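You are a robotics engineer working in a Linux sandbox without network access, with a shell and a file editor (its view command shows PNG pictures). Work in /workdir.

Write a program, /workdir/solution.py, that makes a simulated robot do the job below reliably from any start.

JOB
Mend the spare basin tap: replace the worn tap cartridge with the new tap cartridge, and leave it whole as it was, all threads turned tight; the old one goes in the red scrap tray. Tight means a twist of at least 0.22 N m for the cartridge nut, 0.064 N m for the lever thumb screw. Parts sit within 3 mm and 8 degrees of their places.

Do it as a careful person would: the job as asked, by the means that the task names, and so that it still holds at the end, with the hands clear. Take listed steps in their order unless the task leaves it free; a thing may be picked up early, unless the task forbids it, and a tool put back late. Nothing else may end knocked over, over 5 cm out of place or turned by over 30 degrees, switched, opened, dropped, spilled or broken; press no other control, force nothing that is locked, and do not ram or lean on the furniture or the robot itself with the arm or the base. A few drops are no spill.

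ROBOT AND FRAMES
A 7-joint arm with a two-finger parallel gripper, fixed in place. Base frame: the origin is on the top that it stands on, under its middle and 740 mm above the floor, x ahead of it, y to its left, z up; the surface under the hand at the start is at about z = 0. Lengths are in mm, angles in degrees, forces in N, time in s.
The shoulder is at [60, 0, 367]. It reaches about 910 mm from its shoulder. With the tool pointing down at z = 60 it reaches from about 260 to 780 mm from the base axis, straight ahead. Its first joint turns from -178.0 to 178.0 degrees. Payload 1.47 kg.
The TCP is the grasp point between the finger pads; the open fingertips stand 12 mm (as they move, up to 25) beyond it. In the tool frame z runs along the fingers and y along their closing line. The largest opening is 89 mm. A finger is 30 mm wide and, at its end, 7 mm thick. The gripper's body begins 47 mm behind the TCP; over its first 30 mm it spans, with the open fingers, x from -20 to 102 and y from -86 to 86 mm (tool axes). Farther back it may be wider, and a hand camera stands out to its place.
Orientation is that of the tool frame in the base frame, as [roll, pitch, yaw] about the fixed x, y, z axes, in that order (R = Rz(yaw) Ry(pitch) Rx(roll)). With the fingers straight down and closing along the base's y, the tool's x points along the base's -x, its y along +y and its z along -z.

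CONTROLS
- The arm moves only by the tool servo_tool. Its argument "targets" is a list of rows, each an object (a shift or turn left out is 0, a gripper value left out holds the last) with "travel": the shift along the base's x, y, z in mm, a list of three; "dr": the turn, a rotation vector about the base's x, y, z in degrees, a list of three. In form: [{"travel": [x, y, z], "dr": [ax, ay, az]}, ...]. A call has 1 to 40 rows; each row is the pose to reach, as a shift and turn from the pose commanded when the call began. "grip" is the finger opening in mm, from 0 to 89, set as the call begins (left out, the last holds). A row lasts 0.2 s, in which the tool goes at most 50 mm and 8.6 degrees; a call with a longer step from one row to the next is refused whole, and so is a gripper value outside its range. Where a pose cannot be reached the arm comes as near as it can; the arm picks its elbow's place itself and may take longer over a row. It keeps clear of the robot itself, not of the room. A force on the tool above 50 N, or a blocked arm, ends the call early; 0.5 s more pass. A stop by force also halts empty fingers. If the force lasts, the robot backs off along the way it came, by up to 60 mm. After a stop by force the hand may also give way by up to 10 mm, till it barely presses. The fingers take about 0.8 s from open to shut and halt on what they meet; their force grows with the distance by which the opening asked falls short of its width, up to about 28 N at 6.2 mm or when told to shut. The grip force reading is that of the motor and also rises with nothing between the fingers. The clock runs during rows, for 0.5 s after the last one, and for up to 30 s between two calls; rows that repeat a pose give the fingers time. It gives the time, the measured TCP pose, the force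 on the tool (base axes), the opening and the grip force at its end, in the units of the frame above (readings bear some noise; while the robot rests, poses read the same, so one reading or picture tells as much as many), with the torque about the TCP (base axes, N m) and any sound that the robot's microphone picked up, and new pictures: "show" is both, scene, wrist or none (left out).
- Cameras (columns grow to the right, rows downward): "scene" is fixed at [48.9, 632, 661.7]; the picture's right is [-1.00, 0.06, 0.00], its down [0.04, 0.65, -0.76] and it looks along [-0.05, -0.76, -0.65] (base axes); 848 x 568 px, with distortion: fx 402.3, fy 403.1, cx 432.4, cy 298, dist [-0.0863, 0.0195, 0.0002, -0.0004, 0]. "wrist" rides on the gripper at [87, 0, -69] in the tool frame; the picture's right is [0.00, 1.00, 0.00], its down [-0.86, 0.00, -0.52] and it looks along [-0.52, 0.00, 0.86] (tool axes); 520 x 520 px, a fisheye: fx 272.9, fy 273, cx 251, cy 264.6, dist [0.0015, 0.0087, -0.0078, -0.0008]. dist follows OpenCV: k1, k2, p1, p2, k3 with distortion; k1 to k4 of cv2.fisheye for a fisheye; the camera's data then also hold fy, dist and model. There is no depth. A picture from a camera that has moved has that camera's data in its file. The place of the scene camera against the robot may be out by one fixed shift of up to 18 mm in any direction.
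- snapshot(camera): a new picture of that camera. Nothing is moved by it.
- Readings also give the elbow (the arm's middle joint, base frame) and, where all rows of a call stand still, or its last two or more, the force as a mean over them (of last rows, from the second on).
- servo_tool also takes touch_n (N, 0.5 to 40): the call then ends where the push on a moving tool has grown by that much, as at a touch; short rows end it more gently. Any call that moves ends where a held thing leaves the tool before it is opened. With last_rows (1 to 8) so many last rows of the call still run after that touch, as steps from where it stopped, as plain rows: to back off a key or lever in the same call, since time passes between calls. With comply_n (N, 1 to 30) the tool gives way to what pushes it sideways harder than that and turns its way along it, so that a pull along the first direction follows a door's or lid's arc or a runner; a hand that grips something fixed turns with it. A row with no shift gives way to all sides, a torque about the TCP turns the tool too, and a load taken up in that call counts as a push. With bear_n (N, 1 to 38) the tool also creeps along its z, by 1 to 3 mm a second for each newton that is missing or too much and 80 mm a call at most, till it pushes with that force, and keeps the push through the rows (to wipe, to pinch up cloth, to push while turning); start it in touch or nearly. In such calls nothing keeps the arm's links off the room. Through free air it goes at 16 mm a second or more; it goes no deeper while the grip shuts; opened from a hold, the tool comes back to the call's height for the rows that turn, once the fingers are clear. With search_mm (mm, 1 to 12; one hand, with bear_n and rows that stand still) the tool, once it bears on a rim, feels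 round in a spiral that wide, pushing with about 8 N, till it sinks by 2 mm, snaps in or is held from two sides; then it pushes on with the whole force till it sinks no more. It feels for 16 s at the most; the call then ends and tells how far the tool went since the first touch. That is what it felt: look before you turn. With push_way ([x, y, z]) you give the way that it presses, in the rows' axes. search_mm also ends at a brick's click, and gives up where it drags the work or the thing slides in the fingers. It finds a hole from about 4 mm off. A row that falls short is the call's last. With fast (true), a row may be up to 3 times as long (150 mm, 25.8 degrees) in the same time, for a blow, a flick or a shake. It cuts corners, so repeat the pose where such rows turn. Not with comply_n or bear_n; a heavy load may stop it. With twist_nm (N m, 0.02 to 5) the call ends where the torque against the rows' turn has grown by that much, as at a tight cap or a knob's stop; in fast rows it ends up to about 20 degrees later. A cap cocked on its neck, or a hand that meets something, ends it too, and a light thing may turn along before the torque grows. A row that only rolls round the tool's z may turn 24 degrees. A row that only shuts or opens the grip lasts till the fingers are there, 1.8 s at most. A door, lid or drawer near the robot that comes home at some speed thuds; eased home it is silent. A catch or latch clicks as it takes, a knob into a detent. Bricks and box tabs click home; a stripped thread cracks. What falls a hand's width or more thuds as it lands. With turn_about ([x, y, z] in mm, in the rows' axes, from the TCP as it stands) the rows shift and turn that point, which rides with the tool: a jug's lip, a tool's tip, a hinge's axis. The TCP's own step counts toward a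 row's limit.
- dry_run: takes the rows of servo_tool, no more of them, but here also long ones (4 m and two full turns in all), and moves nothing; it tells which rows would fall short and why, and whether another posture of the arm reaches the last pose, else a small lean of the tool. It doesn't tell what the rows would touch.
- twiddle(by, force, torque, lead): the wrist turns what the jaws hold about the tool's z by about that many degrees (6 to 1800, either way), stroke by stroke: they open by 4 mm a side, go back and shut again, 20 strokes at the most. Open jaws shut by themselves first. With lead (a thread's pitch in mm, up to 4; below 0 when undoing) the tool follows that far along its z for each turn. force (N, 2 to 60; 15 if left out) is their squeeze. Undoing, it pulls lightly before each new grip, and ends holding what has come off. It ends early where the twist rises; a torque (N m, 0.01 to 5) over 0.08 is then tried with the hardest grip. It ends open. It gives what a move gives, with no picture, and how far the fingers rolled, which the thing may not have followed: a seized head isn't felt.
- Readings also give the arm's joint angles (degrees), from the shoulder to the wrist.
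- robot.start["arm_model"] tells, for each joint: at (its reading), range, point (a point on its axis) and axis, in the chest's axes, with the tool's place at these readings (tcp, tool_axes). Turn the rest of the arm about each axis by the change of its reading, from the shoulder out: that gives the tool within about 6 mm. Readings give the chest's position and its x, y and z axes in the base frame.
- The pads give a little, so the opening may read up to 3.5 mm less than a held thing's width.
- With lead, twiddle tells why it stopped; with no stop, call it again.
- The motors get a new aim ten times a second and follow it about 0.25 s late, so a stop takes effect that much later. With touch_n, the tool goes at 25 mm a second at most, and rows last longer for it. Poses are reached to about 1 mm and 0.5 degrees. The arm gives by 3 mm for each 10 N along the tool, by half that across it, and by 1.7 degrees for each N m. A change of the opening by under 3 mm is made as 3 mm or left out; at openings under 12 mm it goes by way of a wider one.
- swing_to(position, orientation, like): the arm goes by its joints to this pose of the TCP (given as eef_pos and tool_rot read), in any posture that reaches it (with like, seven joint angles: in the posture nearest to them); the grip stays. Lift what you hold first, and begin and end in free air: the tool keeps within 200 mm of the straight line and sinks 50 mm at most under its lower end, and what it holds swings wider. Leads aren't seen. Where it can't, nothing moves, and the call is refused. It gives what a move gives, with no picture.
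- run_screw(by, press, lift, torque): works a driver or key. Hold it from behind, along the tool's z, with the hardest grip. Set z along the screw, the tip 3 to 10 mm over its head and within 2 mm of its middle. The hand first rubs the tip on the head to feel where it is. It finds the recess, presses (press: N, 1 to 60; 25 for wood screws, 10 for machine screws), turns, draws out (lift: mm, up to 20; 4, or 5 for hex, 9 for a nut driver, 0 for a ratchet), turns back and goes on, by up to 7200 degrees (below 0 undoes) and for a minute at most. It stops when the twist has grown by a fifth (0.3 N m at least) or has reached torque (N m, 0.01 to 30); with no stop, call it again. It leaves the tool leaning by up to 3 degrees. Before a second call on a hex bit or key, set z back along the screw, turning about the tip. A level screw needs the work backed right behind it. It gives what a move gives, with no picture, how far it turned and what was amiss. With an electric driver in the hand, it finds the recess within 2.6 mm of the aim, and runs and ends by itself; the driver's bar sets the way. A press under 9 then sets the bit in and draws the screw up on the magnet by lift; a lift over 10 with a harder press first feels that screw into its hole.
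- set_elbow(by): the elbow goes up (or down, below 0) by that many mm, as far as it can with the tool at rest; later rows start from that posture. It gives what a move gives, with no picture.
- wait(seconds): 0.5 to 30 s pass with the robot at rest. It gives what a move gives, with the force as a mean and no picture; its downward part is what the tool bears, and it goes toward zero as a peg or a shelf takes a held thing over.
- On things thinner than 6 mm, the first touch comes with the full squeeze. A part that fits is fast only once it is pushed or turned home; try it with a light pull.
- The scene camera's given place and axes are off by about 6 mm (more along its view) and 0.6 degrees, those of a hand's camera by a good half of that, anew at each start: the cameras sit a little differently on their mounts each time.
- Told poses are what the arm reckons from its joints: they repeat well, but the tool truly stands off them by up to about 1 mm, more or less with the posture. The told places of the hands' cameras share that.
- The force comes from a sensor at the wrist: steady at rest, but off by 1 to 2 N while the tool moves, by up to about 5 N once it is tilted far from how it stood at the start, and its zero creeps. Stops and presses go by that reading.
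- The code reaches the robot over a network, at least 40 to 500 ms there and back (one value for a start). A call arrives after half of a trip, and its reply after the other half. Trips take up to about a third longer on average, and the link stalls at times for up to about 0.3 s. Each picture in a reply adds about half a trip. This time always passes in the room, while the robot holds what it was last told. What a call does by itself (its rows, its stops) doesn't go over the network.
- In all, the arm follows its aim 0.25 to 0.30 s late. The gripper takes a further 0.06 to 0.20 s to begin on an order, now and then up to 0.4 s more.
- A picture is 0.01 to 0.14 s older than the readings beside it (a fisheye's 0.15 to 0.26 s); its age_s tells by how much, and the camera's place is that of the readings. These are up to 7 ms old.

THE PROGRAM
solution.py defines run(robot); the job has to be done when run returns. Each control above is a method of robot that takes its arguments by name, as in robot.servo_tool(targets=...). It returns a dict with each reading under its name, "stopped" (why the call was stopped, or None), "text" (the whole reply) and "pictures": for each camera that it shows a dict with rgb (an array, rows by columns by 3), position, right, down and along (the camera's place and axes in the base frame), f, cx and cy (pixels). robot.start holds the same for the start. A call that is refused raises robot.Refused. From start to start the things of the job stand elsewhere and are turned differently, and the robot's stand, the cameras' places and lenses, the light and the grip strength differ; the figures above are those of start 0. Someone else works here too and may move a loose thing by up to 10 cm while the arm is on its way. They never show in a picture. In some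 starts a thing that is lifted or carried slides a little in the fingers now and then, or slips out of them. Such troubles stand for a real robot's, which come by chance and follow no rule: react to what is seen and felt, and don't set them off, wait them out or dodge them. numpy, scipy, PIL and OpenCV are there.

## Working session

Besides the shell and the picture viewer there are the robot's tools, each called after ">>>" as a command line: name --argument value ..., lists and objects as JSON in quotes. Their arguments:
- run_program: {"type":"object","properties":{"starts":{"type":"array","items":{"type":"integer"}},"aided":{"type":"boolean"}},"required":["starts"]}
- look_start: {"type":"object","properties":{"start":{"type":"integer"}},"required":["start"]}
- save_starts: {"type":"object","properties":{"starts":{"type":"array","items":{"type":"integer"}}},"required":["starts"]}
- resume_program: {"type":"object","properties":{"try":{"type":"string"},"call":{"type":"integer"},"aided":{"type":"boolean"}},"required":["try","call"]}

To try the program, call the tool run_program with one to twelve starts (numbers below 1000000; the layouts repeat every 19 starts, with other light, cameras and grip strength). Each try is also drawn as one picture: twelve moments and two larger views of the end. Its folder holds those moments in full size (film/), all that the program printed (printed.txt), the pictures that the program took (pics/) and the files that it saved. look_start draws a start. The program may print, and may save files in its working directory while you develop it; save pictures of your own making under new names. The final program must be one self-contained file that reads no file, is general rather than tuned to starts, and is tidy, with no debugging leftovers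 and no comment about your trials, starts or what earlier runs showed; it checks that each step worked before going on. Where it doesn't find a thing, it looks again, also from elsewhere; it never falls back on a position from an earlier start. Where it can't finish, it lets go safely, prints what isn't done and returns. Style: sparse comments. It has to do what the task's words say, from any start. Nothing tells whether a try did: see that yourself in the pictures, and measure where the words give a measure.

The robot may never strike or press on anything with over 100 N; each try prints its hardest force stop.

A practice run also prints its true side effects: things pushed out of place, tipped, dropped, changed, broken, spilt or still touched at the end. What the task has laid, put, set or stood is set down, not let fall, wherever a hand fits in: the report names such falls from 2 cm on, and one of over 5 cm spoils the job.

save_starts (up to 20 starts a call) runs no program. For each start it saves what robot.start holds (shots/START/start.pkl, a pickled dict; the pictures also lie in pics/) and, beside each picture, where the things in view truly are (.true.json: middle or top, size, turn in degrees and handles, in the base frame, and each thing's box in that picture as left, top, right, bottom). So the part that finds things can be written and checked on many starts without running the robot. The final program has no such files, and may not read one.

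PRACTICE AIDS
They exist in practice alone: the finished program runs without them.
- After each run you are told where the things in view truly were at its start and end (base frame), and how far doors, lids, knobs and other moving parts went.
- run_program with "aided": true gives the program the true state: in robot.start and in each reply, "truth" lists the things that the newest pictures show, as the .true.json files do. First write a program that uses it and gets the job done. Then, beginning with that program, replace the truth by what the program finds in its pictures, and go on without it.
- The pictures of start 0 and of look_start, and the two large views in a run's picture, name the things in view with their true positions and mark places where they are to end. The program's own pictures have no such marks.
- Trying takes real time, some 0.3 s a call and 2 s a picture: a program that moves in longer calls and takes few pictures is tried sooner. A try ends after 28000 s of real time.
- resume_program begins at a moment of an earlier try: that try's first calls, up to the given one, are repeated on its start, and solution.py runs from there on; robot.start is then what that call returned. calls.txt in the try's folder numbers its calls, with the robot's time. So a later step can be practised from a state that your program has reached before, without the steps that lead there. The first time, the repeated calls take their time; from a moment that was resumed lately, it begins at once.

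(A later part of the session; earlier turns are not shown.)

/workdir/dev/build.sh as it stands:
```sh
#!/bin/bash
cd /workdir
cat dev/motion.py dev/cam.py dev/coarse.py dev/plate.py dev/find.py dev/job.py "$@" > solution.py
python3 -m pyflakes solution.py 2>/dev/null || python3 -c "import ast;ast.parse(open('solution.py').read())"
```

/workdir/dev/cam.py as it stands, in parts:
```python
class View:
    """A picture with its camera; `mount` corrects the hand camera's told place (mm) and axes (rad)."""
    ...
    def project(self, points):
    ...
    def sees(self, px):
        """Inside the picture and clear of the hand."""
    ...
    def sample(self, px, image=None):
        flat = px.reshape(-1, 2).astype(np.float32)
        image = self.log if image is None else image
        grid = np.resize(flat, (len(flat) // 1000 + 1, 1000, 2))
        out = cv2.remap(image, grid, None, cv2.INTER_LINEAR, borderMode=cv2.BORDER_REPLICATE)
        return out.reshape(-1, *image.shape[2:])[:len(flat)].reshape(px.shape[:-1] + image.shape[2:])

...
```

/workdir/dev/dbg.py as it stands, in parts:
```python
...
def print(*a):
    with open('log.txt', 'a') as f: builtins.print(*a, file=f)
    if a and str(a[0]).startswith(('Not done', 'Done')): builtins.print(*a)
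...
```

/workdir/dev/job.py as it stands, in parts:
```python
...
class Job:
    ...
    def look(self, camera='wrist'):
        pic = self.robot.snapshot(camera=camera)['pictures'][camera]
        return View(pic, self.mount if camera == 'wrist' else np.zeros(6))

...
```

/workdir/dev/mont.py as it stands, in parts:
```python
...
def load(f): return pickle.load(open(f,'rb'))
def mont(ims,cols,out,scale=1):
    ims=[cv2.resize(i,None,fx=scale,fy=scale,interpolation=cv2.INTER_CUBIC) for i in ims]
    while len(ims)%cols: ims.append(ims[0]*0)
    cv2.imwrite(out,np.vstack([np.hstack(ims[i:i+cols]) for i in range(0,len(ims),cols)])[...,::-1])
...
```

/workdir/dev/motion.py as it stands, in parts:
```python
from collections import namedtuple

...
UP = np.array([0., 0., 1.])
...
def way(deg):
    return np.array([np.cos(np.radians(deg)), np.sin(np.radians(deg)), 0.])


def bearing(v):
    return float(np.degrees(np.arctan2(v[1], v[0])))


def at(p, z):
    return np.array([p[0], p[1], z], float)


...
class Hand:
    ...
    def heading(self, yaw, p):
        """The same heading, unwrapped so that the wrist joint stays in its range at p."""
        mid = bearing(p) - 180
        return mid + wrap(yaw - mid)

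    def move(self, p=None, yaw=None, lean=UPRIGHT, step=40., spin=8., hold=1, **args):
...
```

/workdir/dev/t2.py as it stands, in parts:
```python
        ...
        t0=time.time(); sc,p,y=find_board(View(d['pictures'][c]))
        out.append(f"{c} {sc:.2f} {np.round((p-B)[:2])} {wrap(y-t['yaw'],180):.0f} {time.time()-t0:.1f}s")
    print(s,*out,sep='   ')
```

```bash
cd /workdir; cat dev/mont.py; cat > dev/ds.py <<'E'
import pickle,glob,re,os,sys
import numpy as np
NAMES = {'thumb screw': 'lever thumb screw', 'lever': 'tap lever', 'dome': 'tap dome', 'cartridge nut': 'cartridge nut', 'worn cartridge': 'worn tap cartridge', 'new cartridge': 'new tap cartridge'}
def cases():
    out=[]
    for d in sorted(glob.glob('/workdir/runs/014_start*')):
        L=open(d+'/log.txt').read().split('\n')
        cur=None; survey=[]
        for l in L:
            m=re.match(r'#(\d+) look tlook<(\w+)',l)
            if l.startswith('DROP'):
                part=[n for n in NAMES if l.split(' ',2)[2].startswith(n)][0]
                cur=dict(dir=d,part=part,kind=l.split()[1],survey=[],close=[]); out.append(cur)
            elif m and cur is not None:
                cur['close' if m.group(2)=='close_views' else 'survey'].append(f"{d}/v{int(m.group(1)):03d}.pkl")
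    for c in out:
        c['truth']=None
        for f in c['survey']+c['close']:
            t=pickle.load(open(f,'rb'))['truth'].get(NAMES[c['part']])
            if t: c['truth']=t
    return out
if __name__=='__main__':
    C=cases(); pickle.dump(C,open('/workdir/dev/cases.pkl','wb'))
    for i,c in enumerate(C):
        t=c['truth']
        print(i,c['dir'][-2:],c['part'][:6],c['kind'],len(c['close']),t and (t['centre'],t['size'],t['yaw'],t['tilt'],t.get('foot_top_z')))
E
python3 dev/ds.py | sed 's/\.0//g' | sort -k3,3 -s
```

```text
import sys,pickle,cv2,numpy as np
def load(f): return pickle.load(open(f,'rb'))
def mont(ims,cols,out,scale=1):
    ims=[cv2.resize(i,None,fx=scale,fy=scale,interpolation=cv2.INTER_CUBIC) for i in ims]
    while len(ims)%cols: ims.append(ims[0]*0)
    cv2.imwrite(out,np.vstack([np.hstack(ims[i:i+cols]) for i in range(0,len(ims),cols)])[...,::-1])
if __name__=='__main__':
    out,cols,sc=sys.argv[1],int(sys.argv[2]),float(sys.argv[3])
    mont([load(f)['pic']['rgb'] if f.endswith('pkl') else cv2.imread(f)[...,::-1] for f in sys.argv[4:]],cols,out,sc)
4 19 cartri board 4 ([462, 154, 25], [41, 41, 25], -60, 180, [12, 37])
11 20 cartri board 4 ([581, 234, 25], [41, 41, 25], -165, 180, [12, 37])
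18 21 cartri tap 4 ([569, 117, 129], [41, 41, 25], 177, 0, [116, 141])
19 21 cartri board 4 ([358, 213, 25], [41, 41, 25], -137, 180, [12, 37])
30 23 cartri tap 4 ([569, 46, 129], [41, 41, 25], 174, 0, [116, 141])
31 23 cartri board 4 ([393, 158, 25], [41, 41, 25], 168, 0, [12, 37])
37 24 cartri tap 4 ([633, -25, 129], [41, 41, 25], 164, 0, [116, 141])
38 24 cartri board 4 ([538, 176, 25], [41, 41, 25], 110, 180, [12, 37])
46 26 cartri board 4 ([411, 275, 25], [41, 41, 25], 79, 0, [12, 37])
54 28 cartri tap 4 ([705, -24, 129], [41, 41, 25], 164, 0, [116, 141])
55 28 cartri board 4 ([588, 97, 25], [41, 41, 25], -132, 180, [12, 37])
66 36 cartri board 4 ([505, 234, 25], [41, 41, 25], 4, 0, [12, 37])
73 37 cartri board 4 ([279, 418, 25], [41, 41, 25], 124, 0, [12, 37])
3 19 dome board 4 ([461, 43, 37], [49, 48, 39], 132, 90, [10, 63])
10 20 dome board 4 ([313, 262, 32], [49, 48, 39], 50, 180, [12, 51])
16 21 dome tap 4 ([568, 118, 146], [49, 48, 39], 134, 5, [123, 168])
17 21 dome board 4 ([358, 199, 32], [49, 48, 39], 44, 180, [12, 51])
28 23 dome tap 4 ([571, 52, 148], [49, 48, 39], 135, 18, [119, 177])
29 23 dome board 4 ([120, -80, 25], [49, 48, 39], 174, 90, [-8, 58])
36 24 dome board 4 ([602, 45, 52], [49, 48, 39], -131, 91, [23, 82])
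45 26 dome board 4 ([398, 198, 37], [49, 48, 39], 40, 90, [6, 68])
53 28 dome board 0 ([2258, -908, -720], [49, 48, 39], 0, 180, [-740, -701])
62 35 dome board 4 ([684, -52, 32], [49, 48, 39], 135, 0, [12, 51])
65 36 dome board 4 ([513, 28, 32], [49, 48, 39], 135, 0, [12, 51])
71 37 dome tap 4 ([520, 485, 128], [49, 48, 39], 179, 0, [108, 147])
72 37 dome board 4 ([487, 300, 20], [49, 48, 39], 16, 180, [0, 39])
2 19 lever board 4 ([608, 144, 27], [42, 105, 30], 136, 0, [12, 42])
9 20 lever board 4 ([499, 120, 23], [42, 105, 30], 148, 175, [3, 42])
14 21 lever tap 4 ([594, 141, 157], [42, 105, 30], 134, 18, [126, 187])
15 21 lever board 4 ([475, 266, 23], [42, 105, 30], -52, 175, [3, 42])
24 22 lever tap 4 ([654, 68, 134], [42, 105, 30], 160, 88, [81, 188])
27 23 lever board 4 ([385, 56, 30], [42, 105, 30], -121, 90, [5, 55])
35 24 lever board 4 ([426, 18, 21], [42, 105, 30], 130, 177, [3, 38])
44 26 lever board 4 ([572, -142, 20], [42, 105, 30], 165, 177, [3, 38])
52 28 lever tap 0 ([999, 559, -729], [42, 105, 30], -23, 175, [-749, -710])
60 35 lever tap 4 ([623, 98, 134], [42, 105, 30], 136, 88, [81, 187])
61 35 lever board 4 ([546, 173, 31], [42, 105, 30], 112, 171, [10, 52])
64 36 lever board 4 ([460, 106, 27], [42, 105, 30], 124, 0, [12, 42])
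70 37 lever tap 4 ([519, 571, 98], [42, 105, 30], -179, 178, [82, 115])
7 19 new ca board 4 ([431, 114, 45], [25, 28, 65], 142, 0, [12, 77])
22 21 new ca board 4 ([597, -14, 45], [25, 28, 65], 63, 0, [12, 77])
41 24 new ca board 4 ([554, 92, 23], [25, 28, 65], -38, 90, [5, 42])
49 26 new ca board 4 ([375, 365, 23], [25, 28, 65], 99, 90, [5, 42])
57 28 new ca board 0 ([891, 141, -728], [25, 28, 65], -163, 90, [-747, -710])
76 37 new ca board 4 ([387, 486, 23], [25, 28, 65], 180, 90, [5, 42])
0 19 thumb  tap 4 ([640, -24, 174], [22, 22, 20], 178, 0, [165, 184])
1 19 thumb  board 4 ([575, 72, 21], [22, 22, 20], -164, 30, [6, 36])
8 20 thumb  board 4 ([525, 238, 22], [22, 22, 20], 84, 180, [12, 32])
13 21 thumb  board 4 ([673, -80, 21], [22, 22, 20], 58, 30, [7, 35])
23 22 thumb  board 4 ([551, 148, 23], [22, 22, 20], 23, 90, [8, 38])
25 23 thumb  tap 4 ([572, 45, 177], [22, 22, 20], 161, 29, [161, 193])
26 23 thumb  board 4 ([436, 312, 23], [22, 22, 20], 149, 90, [11, 35])
33 24 thumb  tap 4 ([640, -24, 174], [22, 22, 20], 179, 0, [165, 184])
34 24 thumb  board 4 ([530, 157, 21], [22, 22, 20], -170, 30, [5, 37])
42 26 thumb  tap 4 ([571, 45, 175], [22, 22, 20], -178, 15, [161, 188])
43 26 thumb  board 4 ([620, -112, 21], [22, 22, 20], 180, 30, [5, 37])
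50 28 thumb  tap 4 ([711, -24, 174], [22, 22, 20], 180, 0, [165, 184])
51 28 thumb  board 4 ([663, 92, 23], [22, 22, 20], -88, 90, [8, 39])
58 35 thumb  tap 4 ([605, 72, 177], [22, 22, 20], 158, 30, [163, 191])
59 35 thumb  board 4 ([440, 339, 22], [22, 22, 20], 151, 180, [12, 32])
63 36 thumb  board 4 ([434, 117, 21], [22, 22, 20], 102, 30, [5, 37])
69 37 thumb  board 4 ([221, 545, 23], [22, 22, 20], 134, 90, [12, 35])
5 19 worn c tap 4 ([635, -23, 128], [25, 28, 65], 135, 0, [95, 160])
6 19 worn c board 4 ([594, 176, 26], [25, 28, 65], -40, 90, [10, 42])
12 20 worn c board 4 ([446, 317, 49], [25, 28, 65], 135, 0, [16, 81])
20 21 worn c tap 4 ([569, 118, 128], [25, 28, 65], 136, 0, [95, 160])
21 21 worn c board 4 ([615, -86, 26], [25, 28, 65], 128, 90, [12, 41])
32 23 worn c board 4 ([488, 187, 26], [25, 28, 65], 135, 90, [12, 40])
39 24 worn c tap 4 ([634, -23, 128], [25, 28, 65], 132, 0, [95, 160])
40 24 worn c board 4 ([473, 251, 35], [25, 28, 65], 128, 76, [14, 57])
47 26 worn c tap 4 ([565, 46, 128], [25, 28, 65], 131, 0, [95, 160])
48 26 worn c board 4 ([484, 132, 26], [25, 28, 65], 74, 90, [7, 44])
56 28 worn c board 4 ([367, 107, 16], [25, 28, 65], 102, 81, [-7, 40])
67 36 worn c tap 4 ([641, -22, 128], [25, 28, 65], 132, 0, [95, 160])
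68 36 worn c board 4 ([351, 176, 49], [25, 28, 65], 158, 0, [16, 81])
74 37 worn c tap 4 ([520, 487, 128], [25, 28, 65], -176, 0, [95, 160])
75 37 worn c board 4 ([288, 532, 23], [25, 28, 65], -100, 90, [5, 42])
```

```bash
cd /workdir; cat > dev/crop.py <<'E'
import pickle,sys,cv2,numpy as np
exec(open('/workdir/dev/motion.py').read()+open('/workdir/dev/cam.py').read())
sys.path.insert(0,'/workdir/dev'); from mont import mont
C=pickle.load(open('/workdir/dev/cases.pkl','rb'))
ims=[]
half=int(sys.argv[2])
for i in map(int,sys.argv[3:]):
    c=C[i]
    for f in c['close'][:4]:
        d=pickle.load(open(f,'rb')); v=View(d['pic'],d['mount'])
        px=v.project(np.array(c['truth']['centre'],float))
        im=cv2.getRectSubPix(np.ascontiguousarray(d['pic']['rgb']),(2*half,2*half),tuple(map(float,px)))
        im=cv2.resize(im,(200,200),interpolation=cv2.INTER_CUBIC)
        cv2.putText(im,f"{i} t{c['truth']['tilt']}",(3,14),0,.5,(255,255,0),1)
        ims.append(im)
mont(ims,8,sys.argv[1])
E
python3 dev/crop.py /tmp/a.png 36 1 8 23 26 34 51 59 69 63 13; python3 dev/crop.py /tmp/b.png 55 4 11 31 46 3 10 45 62 72 29 36 17
```

```text
(no output)
```

View /tmp/a.png

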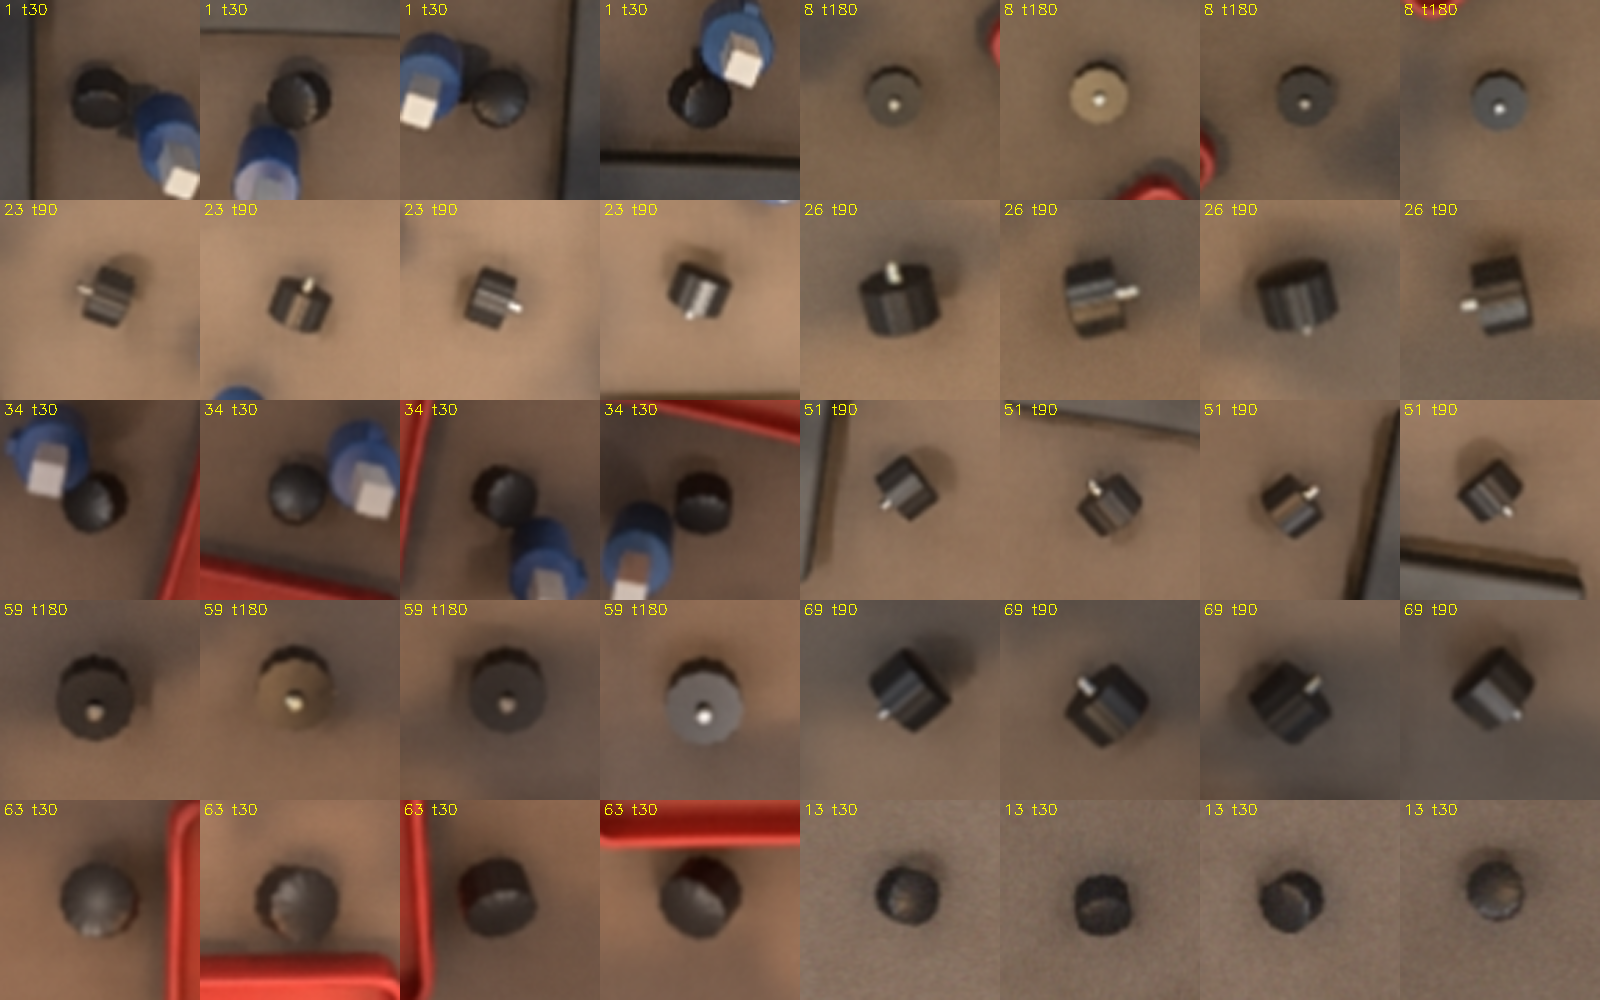

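View /tmp/b.png

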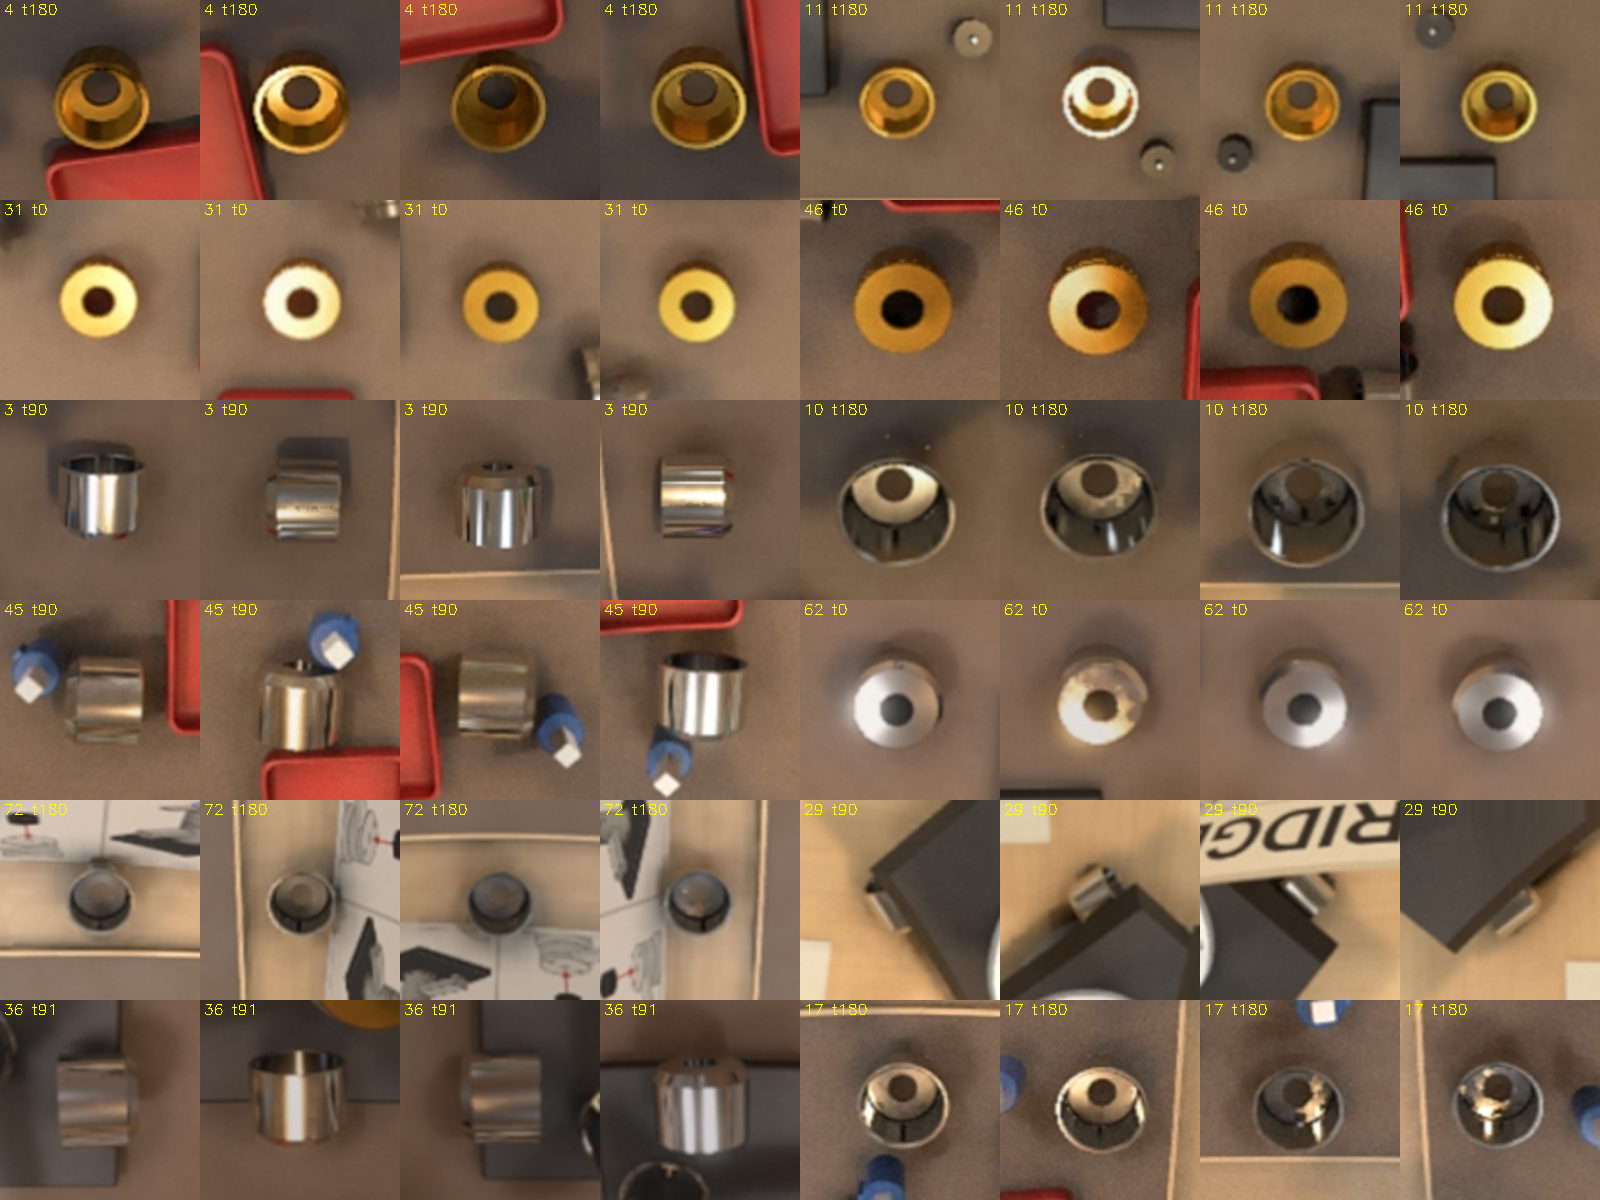

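```bash
cd /workdir; python3 dev/crop.py /tmp/a.png 80 2 9 15 27 35 61 14 24 70 44;  python3 dev/crop.py /tmp/b.png 55 41 49 6 21 48 40 25 28
```

```text
(no output)
```

View /tmp/a.png

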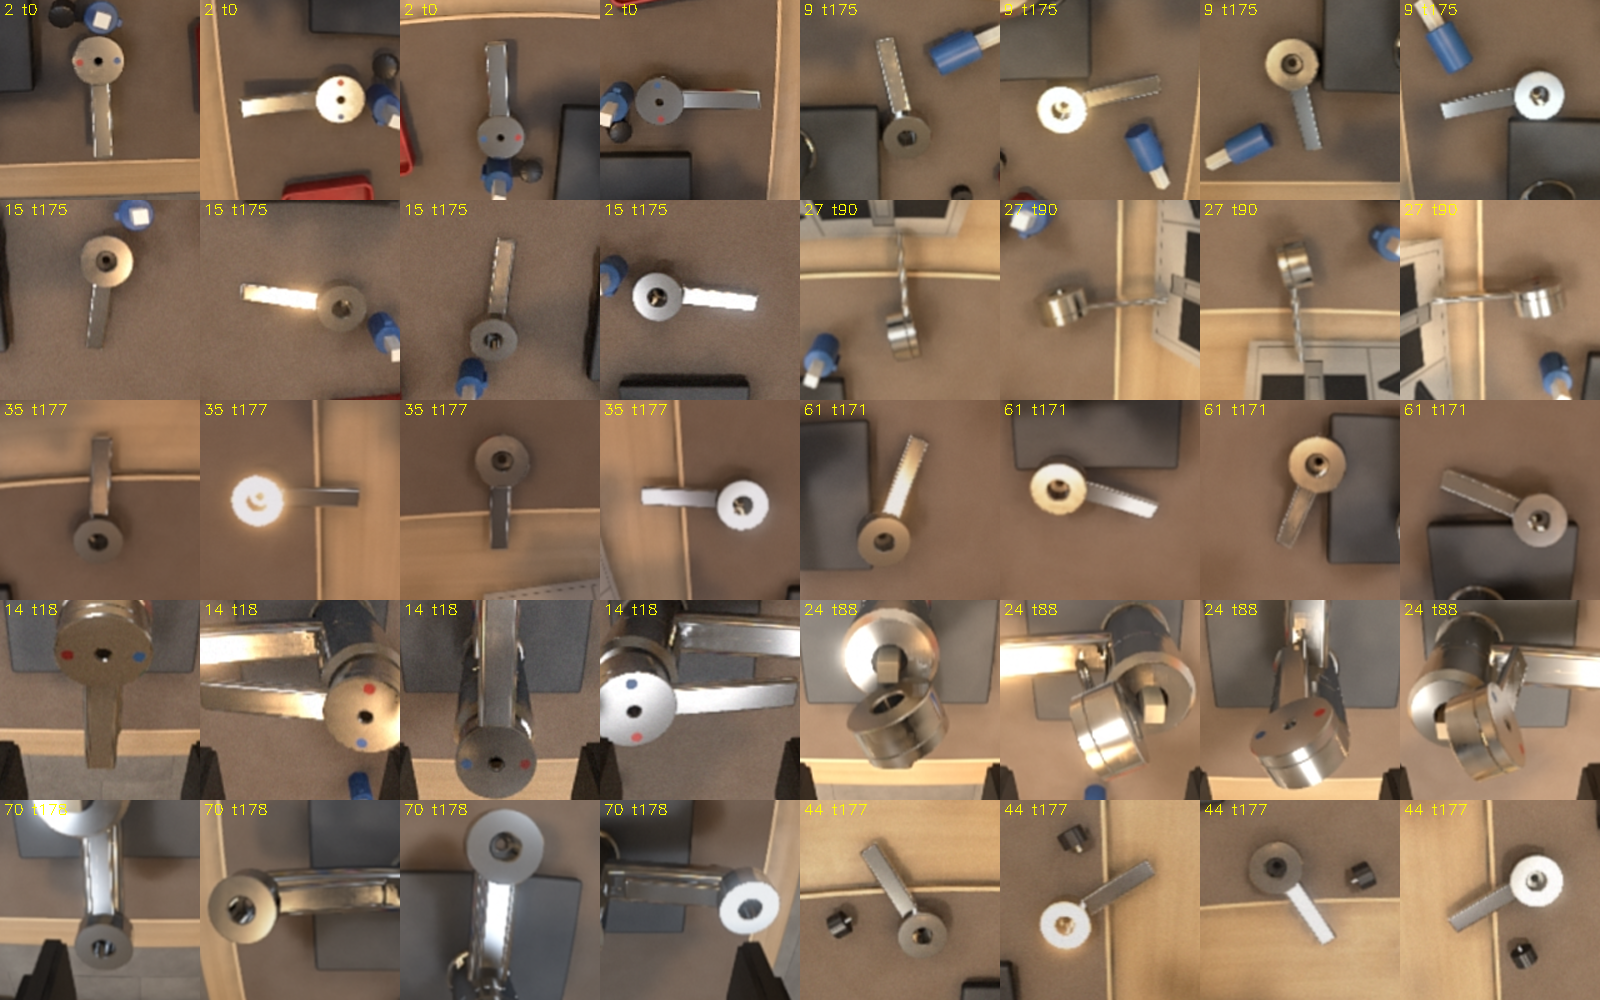

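View /tmp/b.png

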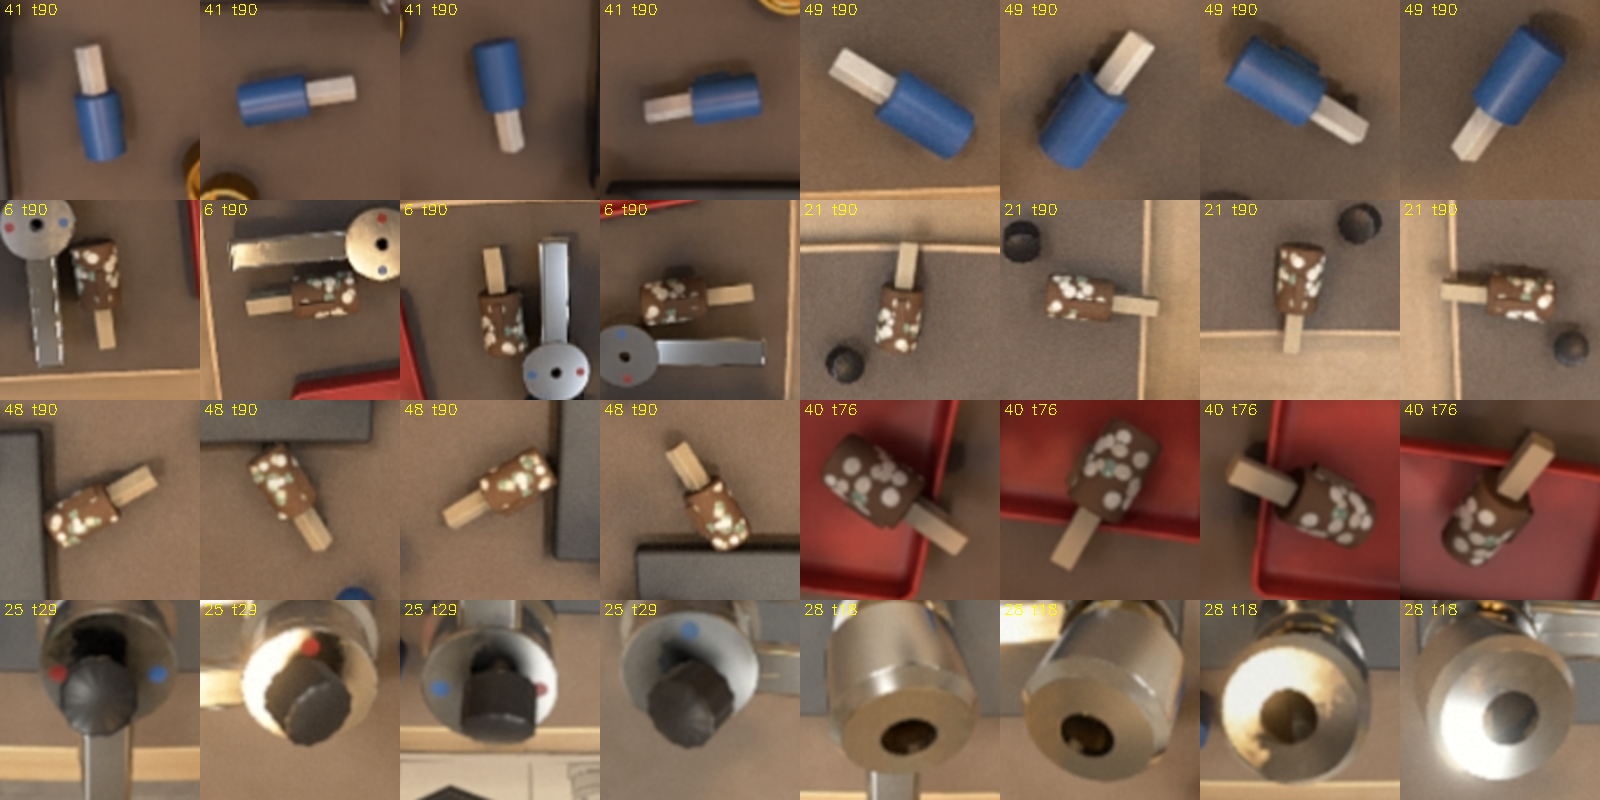

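```bash
cd /workdir; cat > dev/x3.py <<'E'

def experiment(self):
    hand = self.hand
    s = self.robot.start['pictures']['scene']
    p = np.array(s['position']) + 420 * np.array(s['along']) - (0, 0, 90)
    hand.move(at(p, 400)); 
    for yaw, g in ((0, 89), (90, 89), (90, 22), (180, 22)):
        hand.move(p, hand.heading(yaw, p), grip=g, hold=5)
        self.look('scene')
Job.mend = experiment
E
dev/build.sh dev/dbg.py dev/x3.py
```

```text
(no output)
```

>>> run_program --starts '[0]'

```text
start 0: the program ran to its end; ended at 22 s after 10 calls; force stops 0; side effects: none; picture: runs/015_start0/film.png
truly, at the start (base frame, mm): new tap cartridge middle [566.0, 101.0, 45.0], turned -155.0 degrees; tap dome middle [640.0, -24.0, 127.0], turned 135.0 degrees; tap lever middle [663.0, -1.0, 162.0], turned 135.0 degrees; lever thumb screw middle [640.0, -24.0, 172.0], turned 135.0 degrees; red scrap tray inside top [489.0, 224.0, 16.0], turned -38.0 degrees; red scrap tray middle [489.0, 224.0, 23.0], turned -38.0 degrees
truly, at the end (base frame, mm): new tap cartridge middle [566.0, 101.0, 45.0], turned -155.0 degrees; tap dome middle [640.0, -24.0, 127.0], turned 135.0 degrees; tap lever middle [663.0, -1.0, 162.0], turned 135.0 degrees; lever thumb screw middle [640.0, -24.0, 172.0], turned 135.0 degrees; red scrap tray inside top [489.0, 224.0, 16.0], turned -38.0 degrees
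```

```bash
cd /workdir; cat > /tmp/h.py <<'E'
import pickle,sys,cv2,glob,numpy as np
exec(open('/workdir/dev/motion.py').read()+open('/workdir/dev/cam.py').read())
sys.path.insert(0,'/workdir/dev'); from mont import mont
ims=[]
for f in sorted(glob.glob('runs/015_start0/v*.pkl')):
    d=pickle.load(open(f,'rb')); v=View(d['pic']); R=Rot.from_euler('xyz',d['rot'],degrees=True); p=d['p']
    im=cv2.resize(d['pic']['rgb'],None,fx=2,fy=2,interpolation=cv2.INTER_CUBIC)
    P=lambda q: tuple(np.round(v.project(p+R.apply(q))*2+.5).astype(int))
    ax=0 if abs(R.apply([1,0,0])[0])>.7 else 1
    for z in (25,0,-47,-77,-120,-160,-200,-250):
        for a in range(-100,121,20):
            q=np.zeros(3); q[ax]=a; q[2]=z; cv2.circle(im,P(q),2,(255,0,0) if a else (0,255,0),-1)
    c=P([0,0,-90]); ims.append(cv2.getRectSubPix(im,(520,640),(float(c[0]),float(c[1]))))
mont(ims,4,'/tmp/a.png',.9)
E
python3 /tmp/h.py
```

```text
(no output)
```

View /tmp/a.png

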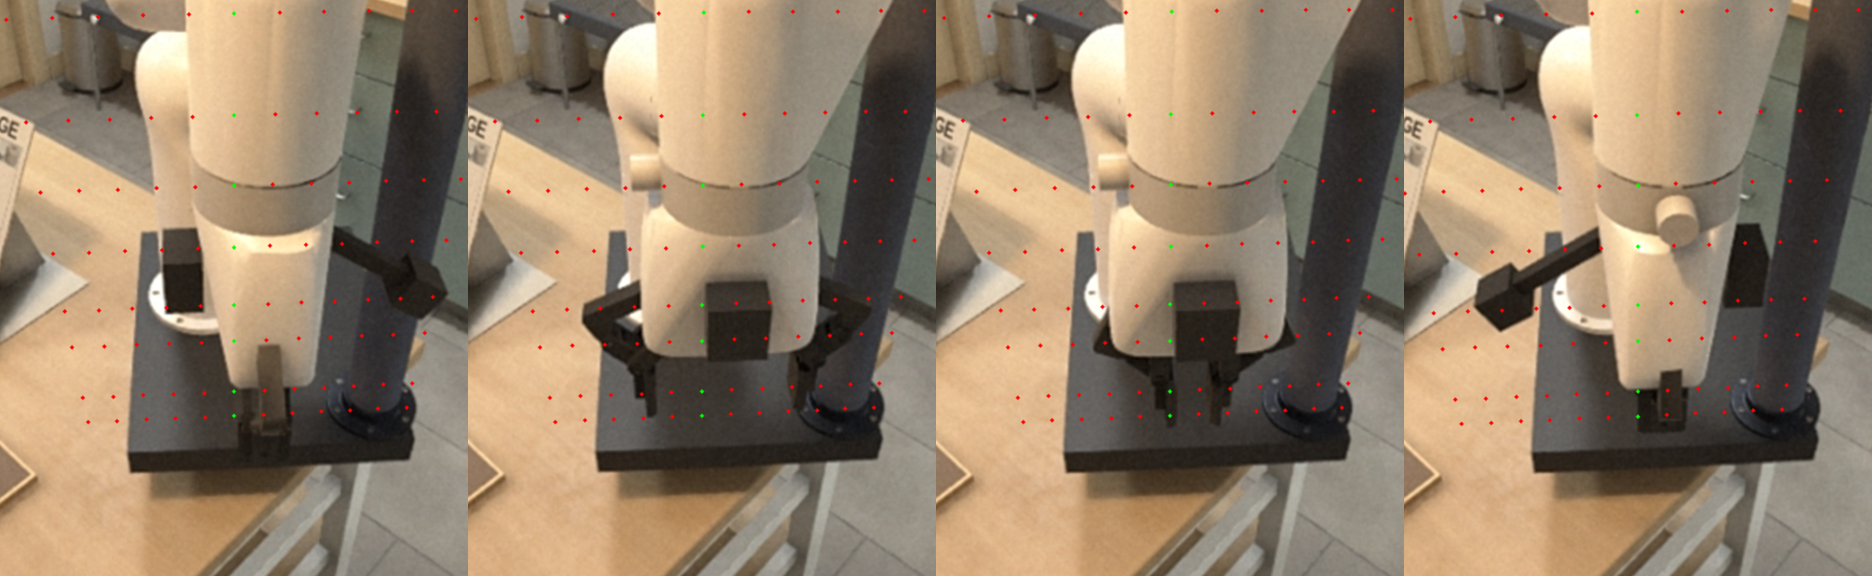

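```bash
cd /workdir; mkdir -p dev/old; cp dev/*.py dev/old/; cat > dev/shape.py <<'E'


Pose = namedtuple('Pose', 'place rot')


def circle(radius, z, y=0.):
    """Points of a level circle, each with its tangent."""
    a = np.linspace(0, 2 * np.pi, max(int(radius * 1.8), 8), endpoint=False)
    return np.c_[radius * np.cos(a), y + radius * np.sin(a), z + 0 * a, -np.sin(a), np.cos(a), 0 * a]


def segment(a, b):
    n = max(int(np.linalg.norm(b - a) / 3), 2)
    return np.c_[a + np.outer((np.arange(n) + 0.5) / n, b - a), np.tile(unit(b - a), (n, 1))]


class Shape:
    """A turned body, given by the (radius, height) corners of its section, with a flat blade and dots if any."""

    def __init__(self, section, blade=None, dots=()):
        self.section = np.array(section, float)
        mask = cv2.fillPoly(np.zeros((300, 120), np.uint8), [np.int32(self.section * 4) + (0, 4)], 1)
        self.mask = cv2.erode(mask, np.ones((3, 3)))
        self.walls = [(r, low, high) for (r, low), (s, high) in zip(section, section[1:]) if r == s and high > low]
        lines = [circle(r, z) for r, z in section if r] + [circle(*dot) for dot in dots]
        self.blade = blade and np.array(blade, float)
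        if blade:
            root, tip = (self.blade[i] + [(0, 8, 0), (0, -8, 0)] for i in (0, 1))
            lines += [segment(root[0], tip[0]), segment(root[1], tip[1]), segment(*tip)]
        self.lines = np.vstack(lines)
        self.middle = UP * self.section[:, 1].max() / 2

    def edges(self, eye):
        """The edges and outlines that show from a point in the body's own axes: points and tangents."""
        lines = [self.lines]
        for radius, low, high in self.walls:
            half = np.degrees(np.arccos(min(radius / (np.hypot(*eye[:2]) + 1e-6), 1)))
            if half > 30:
                sides = radius * way(bearing(eye) + half), radius * way(bearing(eye) - half)
                lines += [segment(at(side, low), at(side, high)) for side in sides]
        lines = np.vstack(lines)
        rays = lines[:, None, :3] + np.arange(1, 46, 1.2)[:, None] * unit(eye - lines[:, :3])[:, None]
        rows = np.clip(rays[..., 2] * 4 + 4.5, 0, 299).astype(int)
        cols = np.clip(np.hypot(rays[..., 0], rays[..., 1]) * 4 + 0.5, 0, 119).astype(int)
        shown = lines[~self.mask[rows, cols].any(1)]
        return shown[:, :3], shown[:, 3:]

    def resting(self, rot, point):
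        """The pose with this turn in which the body's middle is over a point and its lowest edge level with it."""
        return Pose(at(point - rot.apply(self.middle), point[2] - rot.apply(self.lines[:, :3])[:, 2].min()), rot)


def agreement(views, shape, pose, shifts=np.zeros((1, 3)), gap=1.):
    """How much of the body's edges the pictures bear out, for each shift of the pose."""
    total, matrix = 0., pose.rot.as_matrix()
    for view in views:
        points, tangents = shape.edges((view.origin - pose.place) @ matrix)
        points = pose.place + points @ matrix.T
        px = view.project(points)
        along = view.project(points + tangents @ matrix.T) - px
        weight = np.linalg.norm(along, axis=1)
        along = gap * unit(along)
        across = along[:, ::-1] * (1, -1)
        slope = view.project(points + np.eye(3)[:, None]) - px
        px = px + np.tensordot(shifts, slope, 1)
        step, grain = (np.linalg.norm(view.sample(px + d) - view.sample(px - d), axis=-1) for d in (across, along))
        step = np.maximum(step - grain, 0)
        total = total + ((step / (step + 0.2) - 0.25) * view.sees(px)) @ weight / (weight.max() + 1e-9)
    return total / len(views)


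def grid(reach, step, heights=(0,)):
    a = np.arange(-reach, reach + 1e-6, step)
    return np.array([(x, y, z) for x in a for y in a for z in heights], float)


def slide(views, shape, pose, shifts, gap):
    scores = agreement(views, shape, pose, shifts, gap)
    return scores.max(), Pose(pose.place + shifts[scores.argmax()], pose.rot)


def first(pair):
    return pair[0]


def refine(views, shape, pose, free=True):
    """Climbs to the best pose nearby; unless free, the body only slides and turns on its level."""
    axes = np.eye(3) if free else UP[None][:shape.blade is not None]
    for step, angle, gap in ((1., 6., 1.5), (0.7, 3., 1.2), (0.35, 1.2, 1.), (0.2, 0.5, 1.)):
        shifts = grid(2 * step, step, (-step, 0, step) if free else (0,))
        best = slide(views, shape, pose, shifts, gap)
        for axis in np.tile(axes, (2, 1)):
            pose = best[1]
            for sign in (1, -1):
                rot = Rot.from_rotvec(sign * angle * axis, degrees=True) * pose.rot
                turned = Pose(pose.place + pose.rot.apply(shape.middle) - rot.apply(shape.middle), rot)
                best = max(best, slide(views, shape, turned, shifts, gap), key=first)
        pose = best[1]
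    return best
E
python3 - <<'E'
import re
s=open('/workdir/dev/motion.py').read()
s=s.replace('''def at(p, z):''','''def unit(v):
    return v / (np.linalg.norm(v, axis=-1, keepdims=True) + 1e-9)


def at(p, z):''')
open('/workdir/dev/motion.py','w').write(s)
E
cat > dev/parts.py <<'E'


@dataclass(eq=False)
class Part:
    name: str
    shape: Shape
    width: float  # between the pads
    seat: float  # height of its foot when fitted
    hold: float  # TCP over its foot
    top: float  # over its foot, where the fingertips meet it
    entered: float  # how high over its seat it may be once it has found its way in
    rests: float  # the same once it is all the way in, but not yet fastened
    lies: tuple  # roll and pitch of the ways it comes to rest
    pitch: float = 0.
    tight: float = 0.


CARTRIDGE = Shape([(0, 0), (12.5, 0), (12.5, 38), (5.8, 38), (5.8, 65), (0, 65)])
SCREW = Part('thumb screw', Shape([(0, 0), (1.8, 0), (1.8, 6), (10.8, 6), (10.8, 19.5), (0, 20)]),
             22, 162, 33, 20, 4.8, 4.8, ((0, 0), (0, 30), (0, 90), (0, 180)), 1., 0.09)
LEVER = Part('lever', Shape([(8, 0), (21, 0), (21, 21), (3.5, 21), (3.5, 13), (8, 13)],
                            [(22, 0, 16.5), (83, 0, 28)], [(2.6, 21, 15), (2.6, 21, -15)]),
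             42, 147, 27, 21, 7, 3.5, ((0, 0), (180, -5), (90, 9), (-90, 9)))
DOME = Part('dome', Shape([(22.3, 0), (24, 0), (24, 34), (21, 39), (9, 39), (9, 36), (22.3, 36)]),
            48, 107, 33, 39, 12, 3.5, ((0, 0), (0, 90), (0, 180)))
NUT = Part('cartridge nut', Shape([(17.7, 0), (20.5, 0), (20.5, 25), (9, 25), (9, 22), (17.7, 22)]),
           41, 112, 29, 25, 12, 6, ((0, 0), (0, 90), (0, 180)), 1.5, 0.3)
WORN = Part('worn cartridge', CARTRIDGE, 10, 95, 69, 38, 15, 2, ((0, 0), (0, 90)))
NEW = Part('new cartridge', CARTRIDGE, 10, 95, 69, 38, 15, 2, ((0, 0), (0, 90)))


def attitudes(part, step):
    """The turns that a part may have when it lies about."""
    rots = []
    for roll, pitch in part.lies:
        plain = part.shape.blade is None and pitch % 180 == 0
        rots += [Rot.from_euler('xyz', (roll, pitch, yaw), degrees=True) for yaw in range(0, 1 if plain else 360, step)]
    return rots


def fit_pose(views, part, point, reach):
    """Score and pose of a part that lies within reach of a point on the surface under it."""
    shifts = grid(reach, 1.5, (0, 4))
    found = sorted((slide(views, part.shape, part.shape.resting(rot, point), shifts, 2.)
                    for rot in attitudes(part, 10 if part is LEVER else 15)), key=first)
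    return max((refine(views, part.shape, pose) for _, pose in found[-5:]), key=first)
E
sed -i 's/^from collections import namedtuple/from collections import namedtuple\nfrom dataclasses import dataclass/' dev/motion.py
cat > dev/t9.py <<'E'
import pickle,sys,cv2,time,numpy as np
exec(''.join(open(f'/workdir/dev/{n}.py').read() for n in ('motion','cam','shape','parts')))
sys.path.insert(0,'/workdir/dev'); from mont import mont
np.set_printoptions(precision=1,suppress=True)
C=pickle.load(open('/workdir/dev/cases.pkl','rb'))
P={p.name:p for p in (SCREW,LEVER,DOME,NUT,WORN,NEW)}
def draw(v,part,pose,half,label):
    pts,_=part.shape.edges(pose.rot.inv().apply(v.origin-pose.place))
    c=v.project(pose.place+pose.rot.apply(part.shape.middle))
    im=cv2.resize(cv2.getRectSubPix(np.ascontiguousarray(v.pic['rgb']),(2*half,2*half),tuple(map(float,c))),(200,200),interpolation=cv2.INTER_CUBIC)
    for q in (v.project(pose.place+pose.rot.apply(pts))-c)*100/half+99.5: cv2.circle(im,tuple(np.round(q).astype(int)),1,(0,255,0),-1)
    cv2.putText(im,label,(3,14),0,.5,(255,255,0),1); return im
def tilt(pose): return np.degrees(np.arccos(np.clip(pose.rot.apply(UP)[2],-1,1)))
if __name__=='__main__':
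  ims=[]
  rng=np.random.default_rng(0)
  for i,c in enumerate(C):
    if c['kind']!='board' or not c['close'] or (len(sys.argv)>1 and not c['part'].startswith(sys.argv[1])): continue
    D=[pickle.load(open(f,'rb')) for f in c['close']]; V=[View(d['pic'],d['mount']) for d in D]
    t=c['truth']; part=P[c['part']]; t0=time.time()
    ctr=np.array(t['centre'],float)
    floor={40:16,12:16,68:16,72:0,29:0,56:0,36:22}.get(i,12)
    s,pose=fit_pose(V,part,at(ctr+rng.uniform(-5,5,3),floor),36 if part is LEVER else 12)
    m=pose.place+pose.rot.apply(part.shape.middle+((31.5,0,4.5) if part is LEVER else 0))
    print(i,part.name[:6],f'score {s:.1f} tilt {tilt(pose):.0f}/{t["tilt"]}',m-ctr,f'{time.time()-t0:.1f}s', 'BAD' if abs(tilt(pose)-t['tilt'])>12 else '')
    ims+=[draw(v,part,pose,{SCREW:30,LEVER:100}.get(part,55),f'{i}') for v in V[:2]]
  mont(ims,8,'/tmp/a.png')
E
for p in thumb dome; do python3 dev/t9.py $p > /tmp/o_$p.txt & done; wait; for p in cartr lever; do python3 dev/t9.py $p > /tmp/o_$p.txt & done; wait;  for p in worn new; do python3 dev/t9.py $p > /tmp/o_$p.txt & done; wait; cat /tmp/o_*.txt
```

```text
4 cartri score 53.4 tilt 180/180 [-1.1  0.3 -1.8] 2.6s 
11 cartri score 51.0 tilt 179/180 [ 0.6 -1.2 -1.3] 2.6s 
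19 cartri score 45.3 tilt 178/180 [-2.4  0.1 -1.8] 2.7s 
31 cartri score 41.2 tilt 4/0 [-0.5 -2.2 -3. ] 2.6s 
38 cartri score 52.6 tilt 180/180 [ 1.2  0.5 -1.8] 2.6s 
46 cartri score 40.1 tilt 0/0 [ 0.1  1.7 -3.4] 2.0s 
55 cartri score 52.9 tilt 180/180 [-2.2 -1.4 -2.3] 1.4s 
66 cartri score 39.2 tilt 1/0 [ 0.4  1.4 -2.1] 2.7s 
73 cartri score 43.3 tilt 0/0 [-0.9 -0.4 -2.9] 2.9s 
3 dome score 17.8 tilt 93/90 [-2.6 -1.  -2.3] 1.9s 
10 dome score 36.1 tilt 178/180 [ 2.4 -1.7 -3.5] 1.9s 
17 dome score 43.5 tilt 177/180 [-1.5  0.3 -5.4] 1.9s 
29 dome score 10.7 tilt 98/90 [-6.8 -1.1 -5.1] 1.9s 
36 dome score 15.3 tilt 94/91 [ 2.7 -0.4 -1.6] 1.9s 
45 dome score 18.8 tilt 93/90 [-0.8  3.1 -3.2] 1.8s 
62 dome score 45.7 tilt 0/0 [ 1.4 -1.4 -3.7] 1.8s 
65 dome score 48.1 tilt 0/0 [ 0.7  1.4 -5.2] 1.8s 
72 dome score 43.7 tilt 9/180 [ 1.  -2.5 -4.1] 1.8s BAD
2 lever score 53.0 tilt 2/0 [-3.  -1.7 -2.4] 34.1s 
9 lever score 43.1 tilt 176/175 [ 1.5  0.4 -4.3] 32.2s 
15 lever score 40.7 tilt 175/175 [-3.  -1.1 -2.9] 32.0s 
27 lever score 13.6 tilt 90/90 [-0.7  1.2 -1.9] 32.5s 
35 lever score 37.0 tilt 175/177 [ 2.4  0.9 -2.3] 34.4s 
44 lever score 35.7 tilt 174/177 [-0.1  2.8 -2.8] 34.1s 
61 lever score 44.6 tilt 174/171 [ 3.4 -0.8 -2.1] 37.1s 
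64 lever score 40.7 tilt 2/0 [-1.   0.8 -3.1] 33.9s 
7 new ca score 20.0 tilt 0/0 [-3.  -1.7 -2.1] 1.3s 
22 new ca score 18.0 tilt 0/0 [-3.7  1.2 -4. ] 1.3s 
41 new ca score 23.0 tilt 86/90 [ 2.1 -0.7 -1.7] 1.3s 
49 new ca score 21.2 tilt 90/90 [ 0.2  0.7 -2.2] 1.3s 
76 new ca score 23.0 tilt 88/90 [-1.6 -0.6 -2.5] 1.3s 
1 thumb  score 12.9 tilt 27/30 [-1.1 -0.6 -3.9] 0.9s 
8 thumb  score 14.7 tilt 179/180 [ 1.2 -1.4 -1.6] 0.9s 
13 thumb  score 14.3 tilt 29/30 [-1.8  0.3 -4.6] 0.9s 
23 thumb  score 12.3 tilt 90/90 [-1.3  0.1 -3.1] 0.9s 
26 thumb  score 12.5 tilt 90/90 [-1.1 -1.5 -1.6] 0.9s 
34 thumb  score 13.4 tilt 27/30 [ 1.3  0.6 -3.5] 0.9s 
43 thumb  score 14.0 tilt 29/30 [ 0.8  2.2 -4.1] 0.9s 
51 thumb  score 12.4 tilt 93/90 [-1.9 -1.3 -2.9] 0.9s 
59 thumb  score 14.7 tilt 179/180 [ 2.2 -0.5 -2.7] 0.9s 
63 thumb  score 11.9 tilt 27/30 [ 0.2  2.  -2.4] 0.9s 
69 thumb  score 12.4 tilt 91/90 [-0.8 -0.5 -1.7] 0.9s 
6 worn c score 22.3 tilt 88/90 [-0.9 -0.3 -1.9] 1.3s 
12 worn c score 15.4 tilt 1/0 [ 0.  -2.9 -2.9] 1.3s 
21 worn c score 16.5 tilt 87/90 [-1.9 -0.1 -4.2] 1.3s 
32 worn c score 16.1 tilt 90/90 [-0.8 -1.6 -0. ] 1.3s 
40 worn c score 19.7 tilt 75/76 [ 0.4  0.5 -1.6] 1.3s 
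48 worn c score 19.4 tilt 88/90 [ 1.1  3.7 -5.5] 1.3s 
56 worn c score 16.4 tilt 79/81 [-2.  -0.5 -7.5] 1.3s 
68 worn c score 9.4 tilt 0/0 [-0.8  0.7 -2.7] 1.2s 
75 worn c score 15.7 tilt 89/90 [-0.5 -1.5 -1.9] 1.3s 
```

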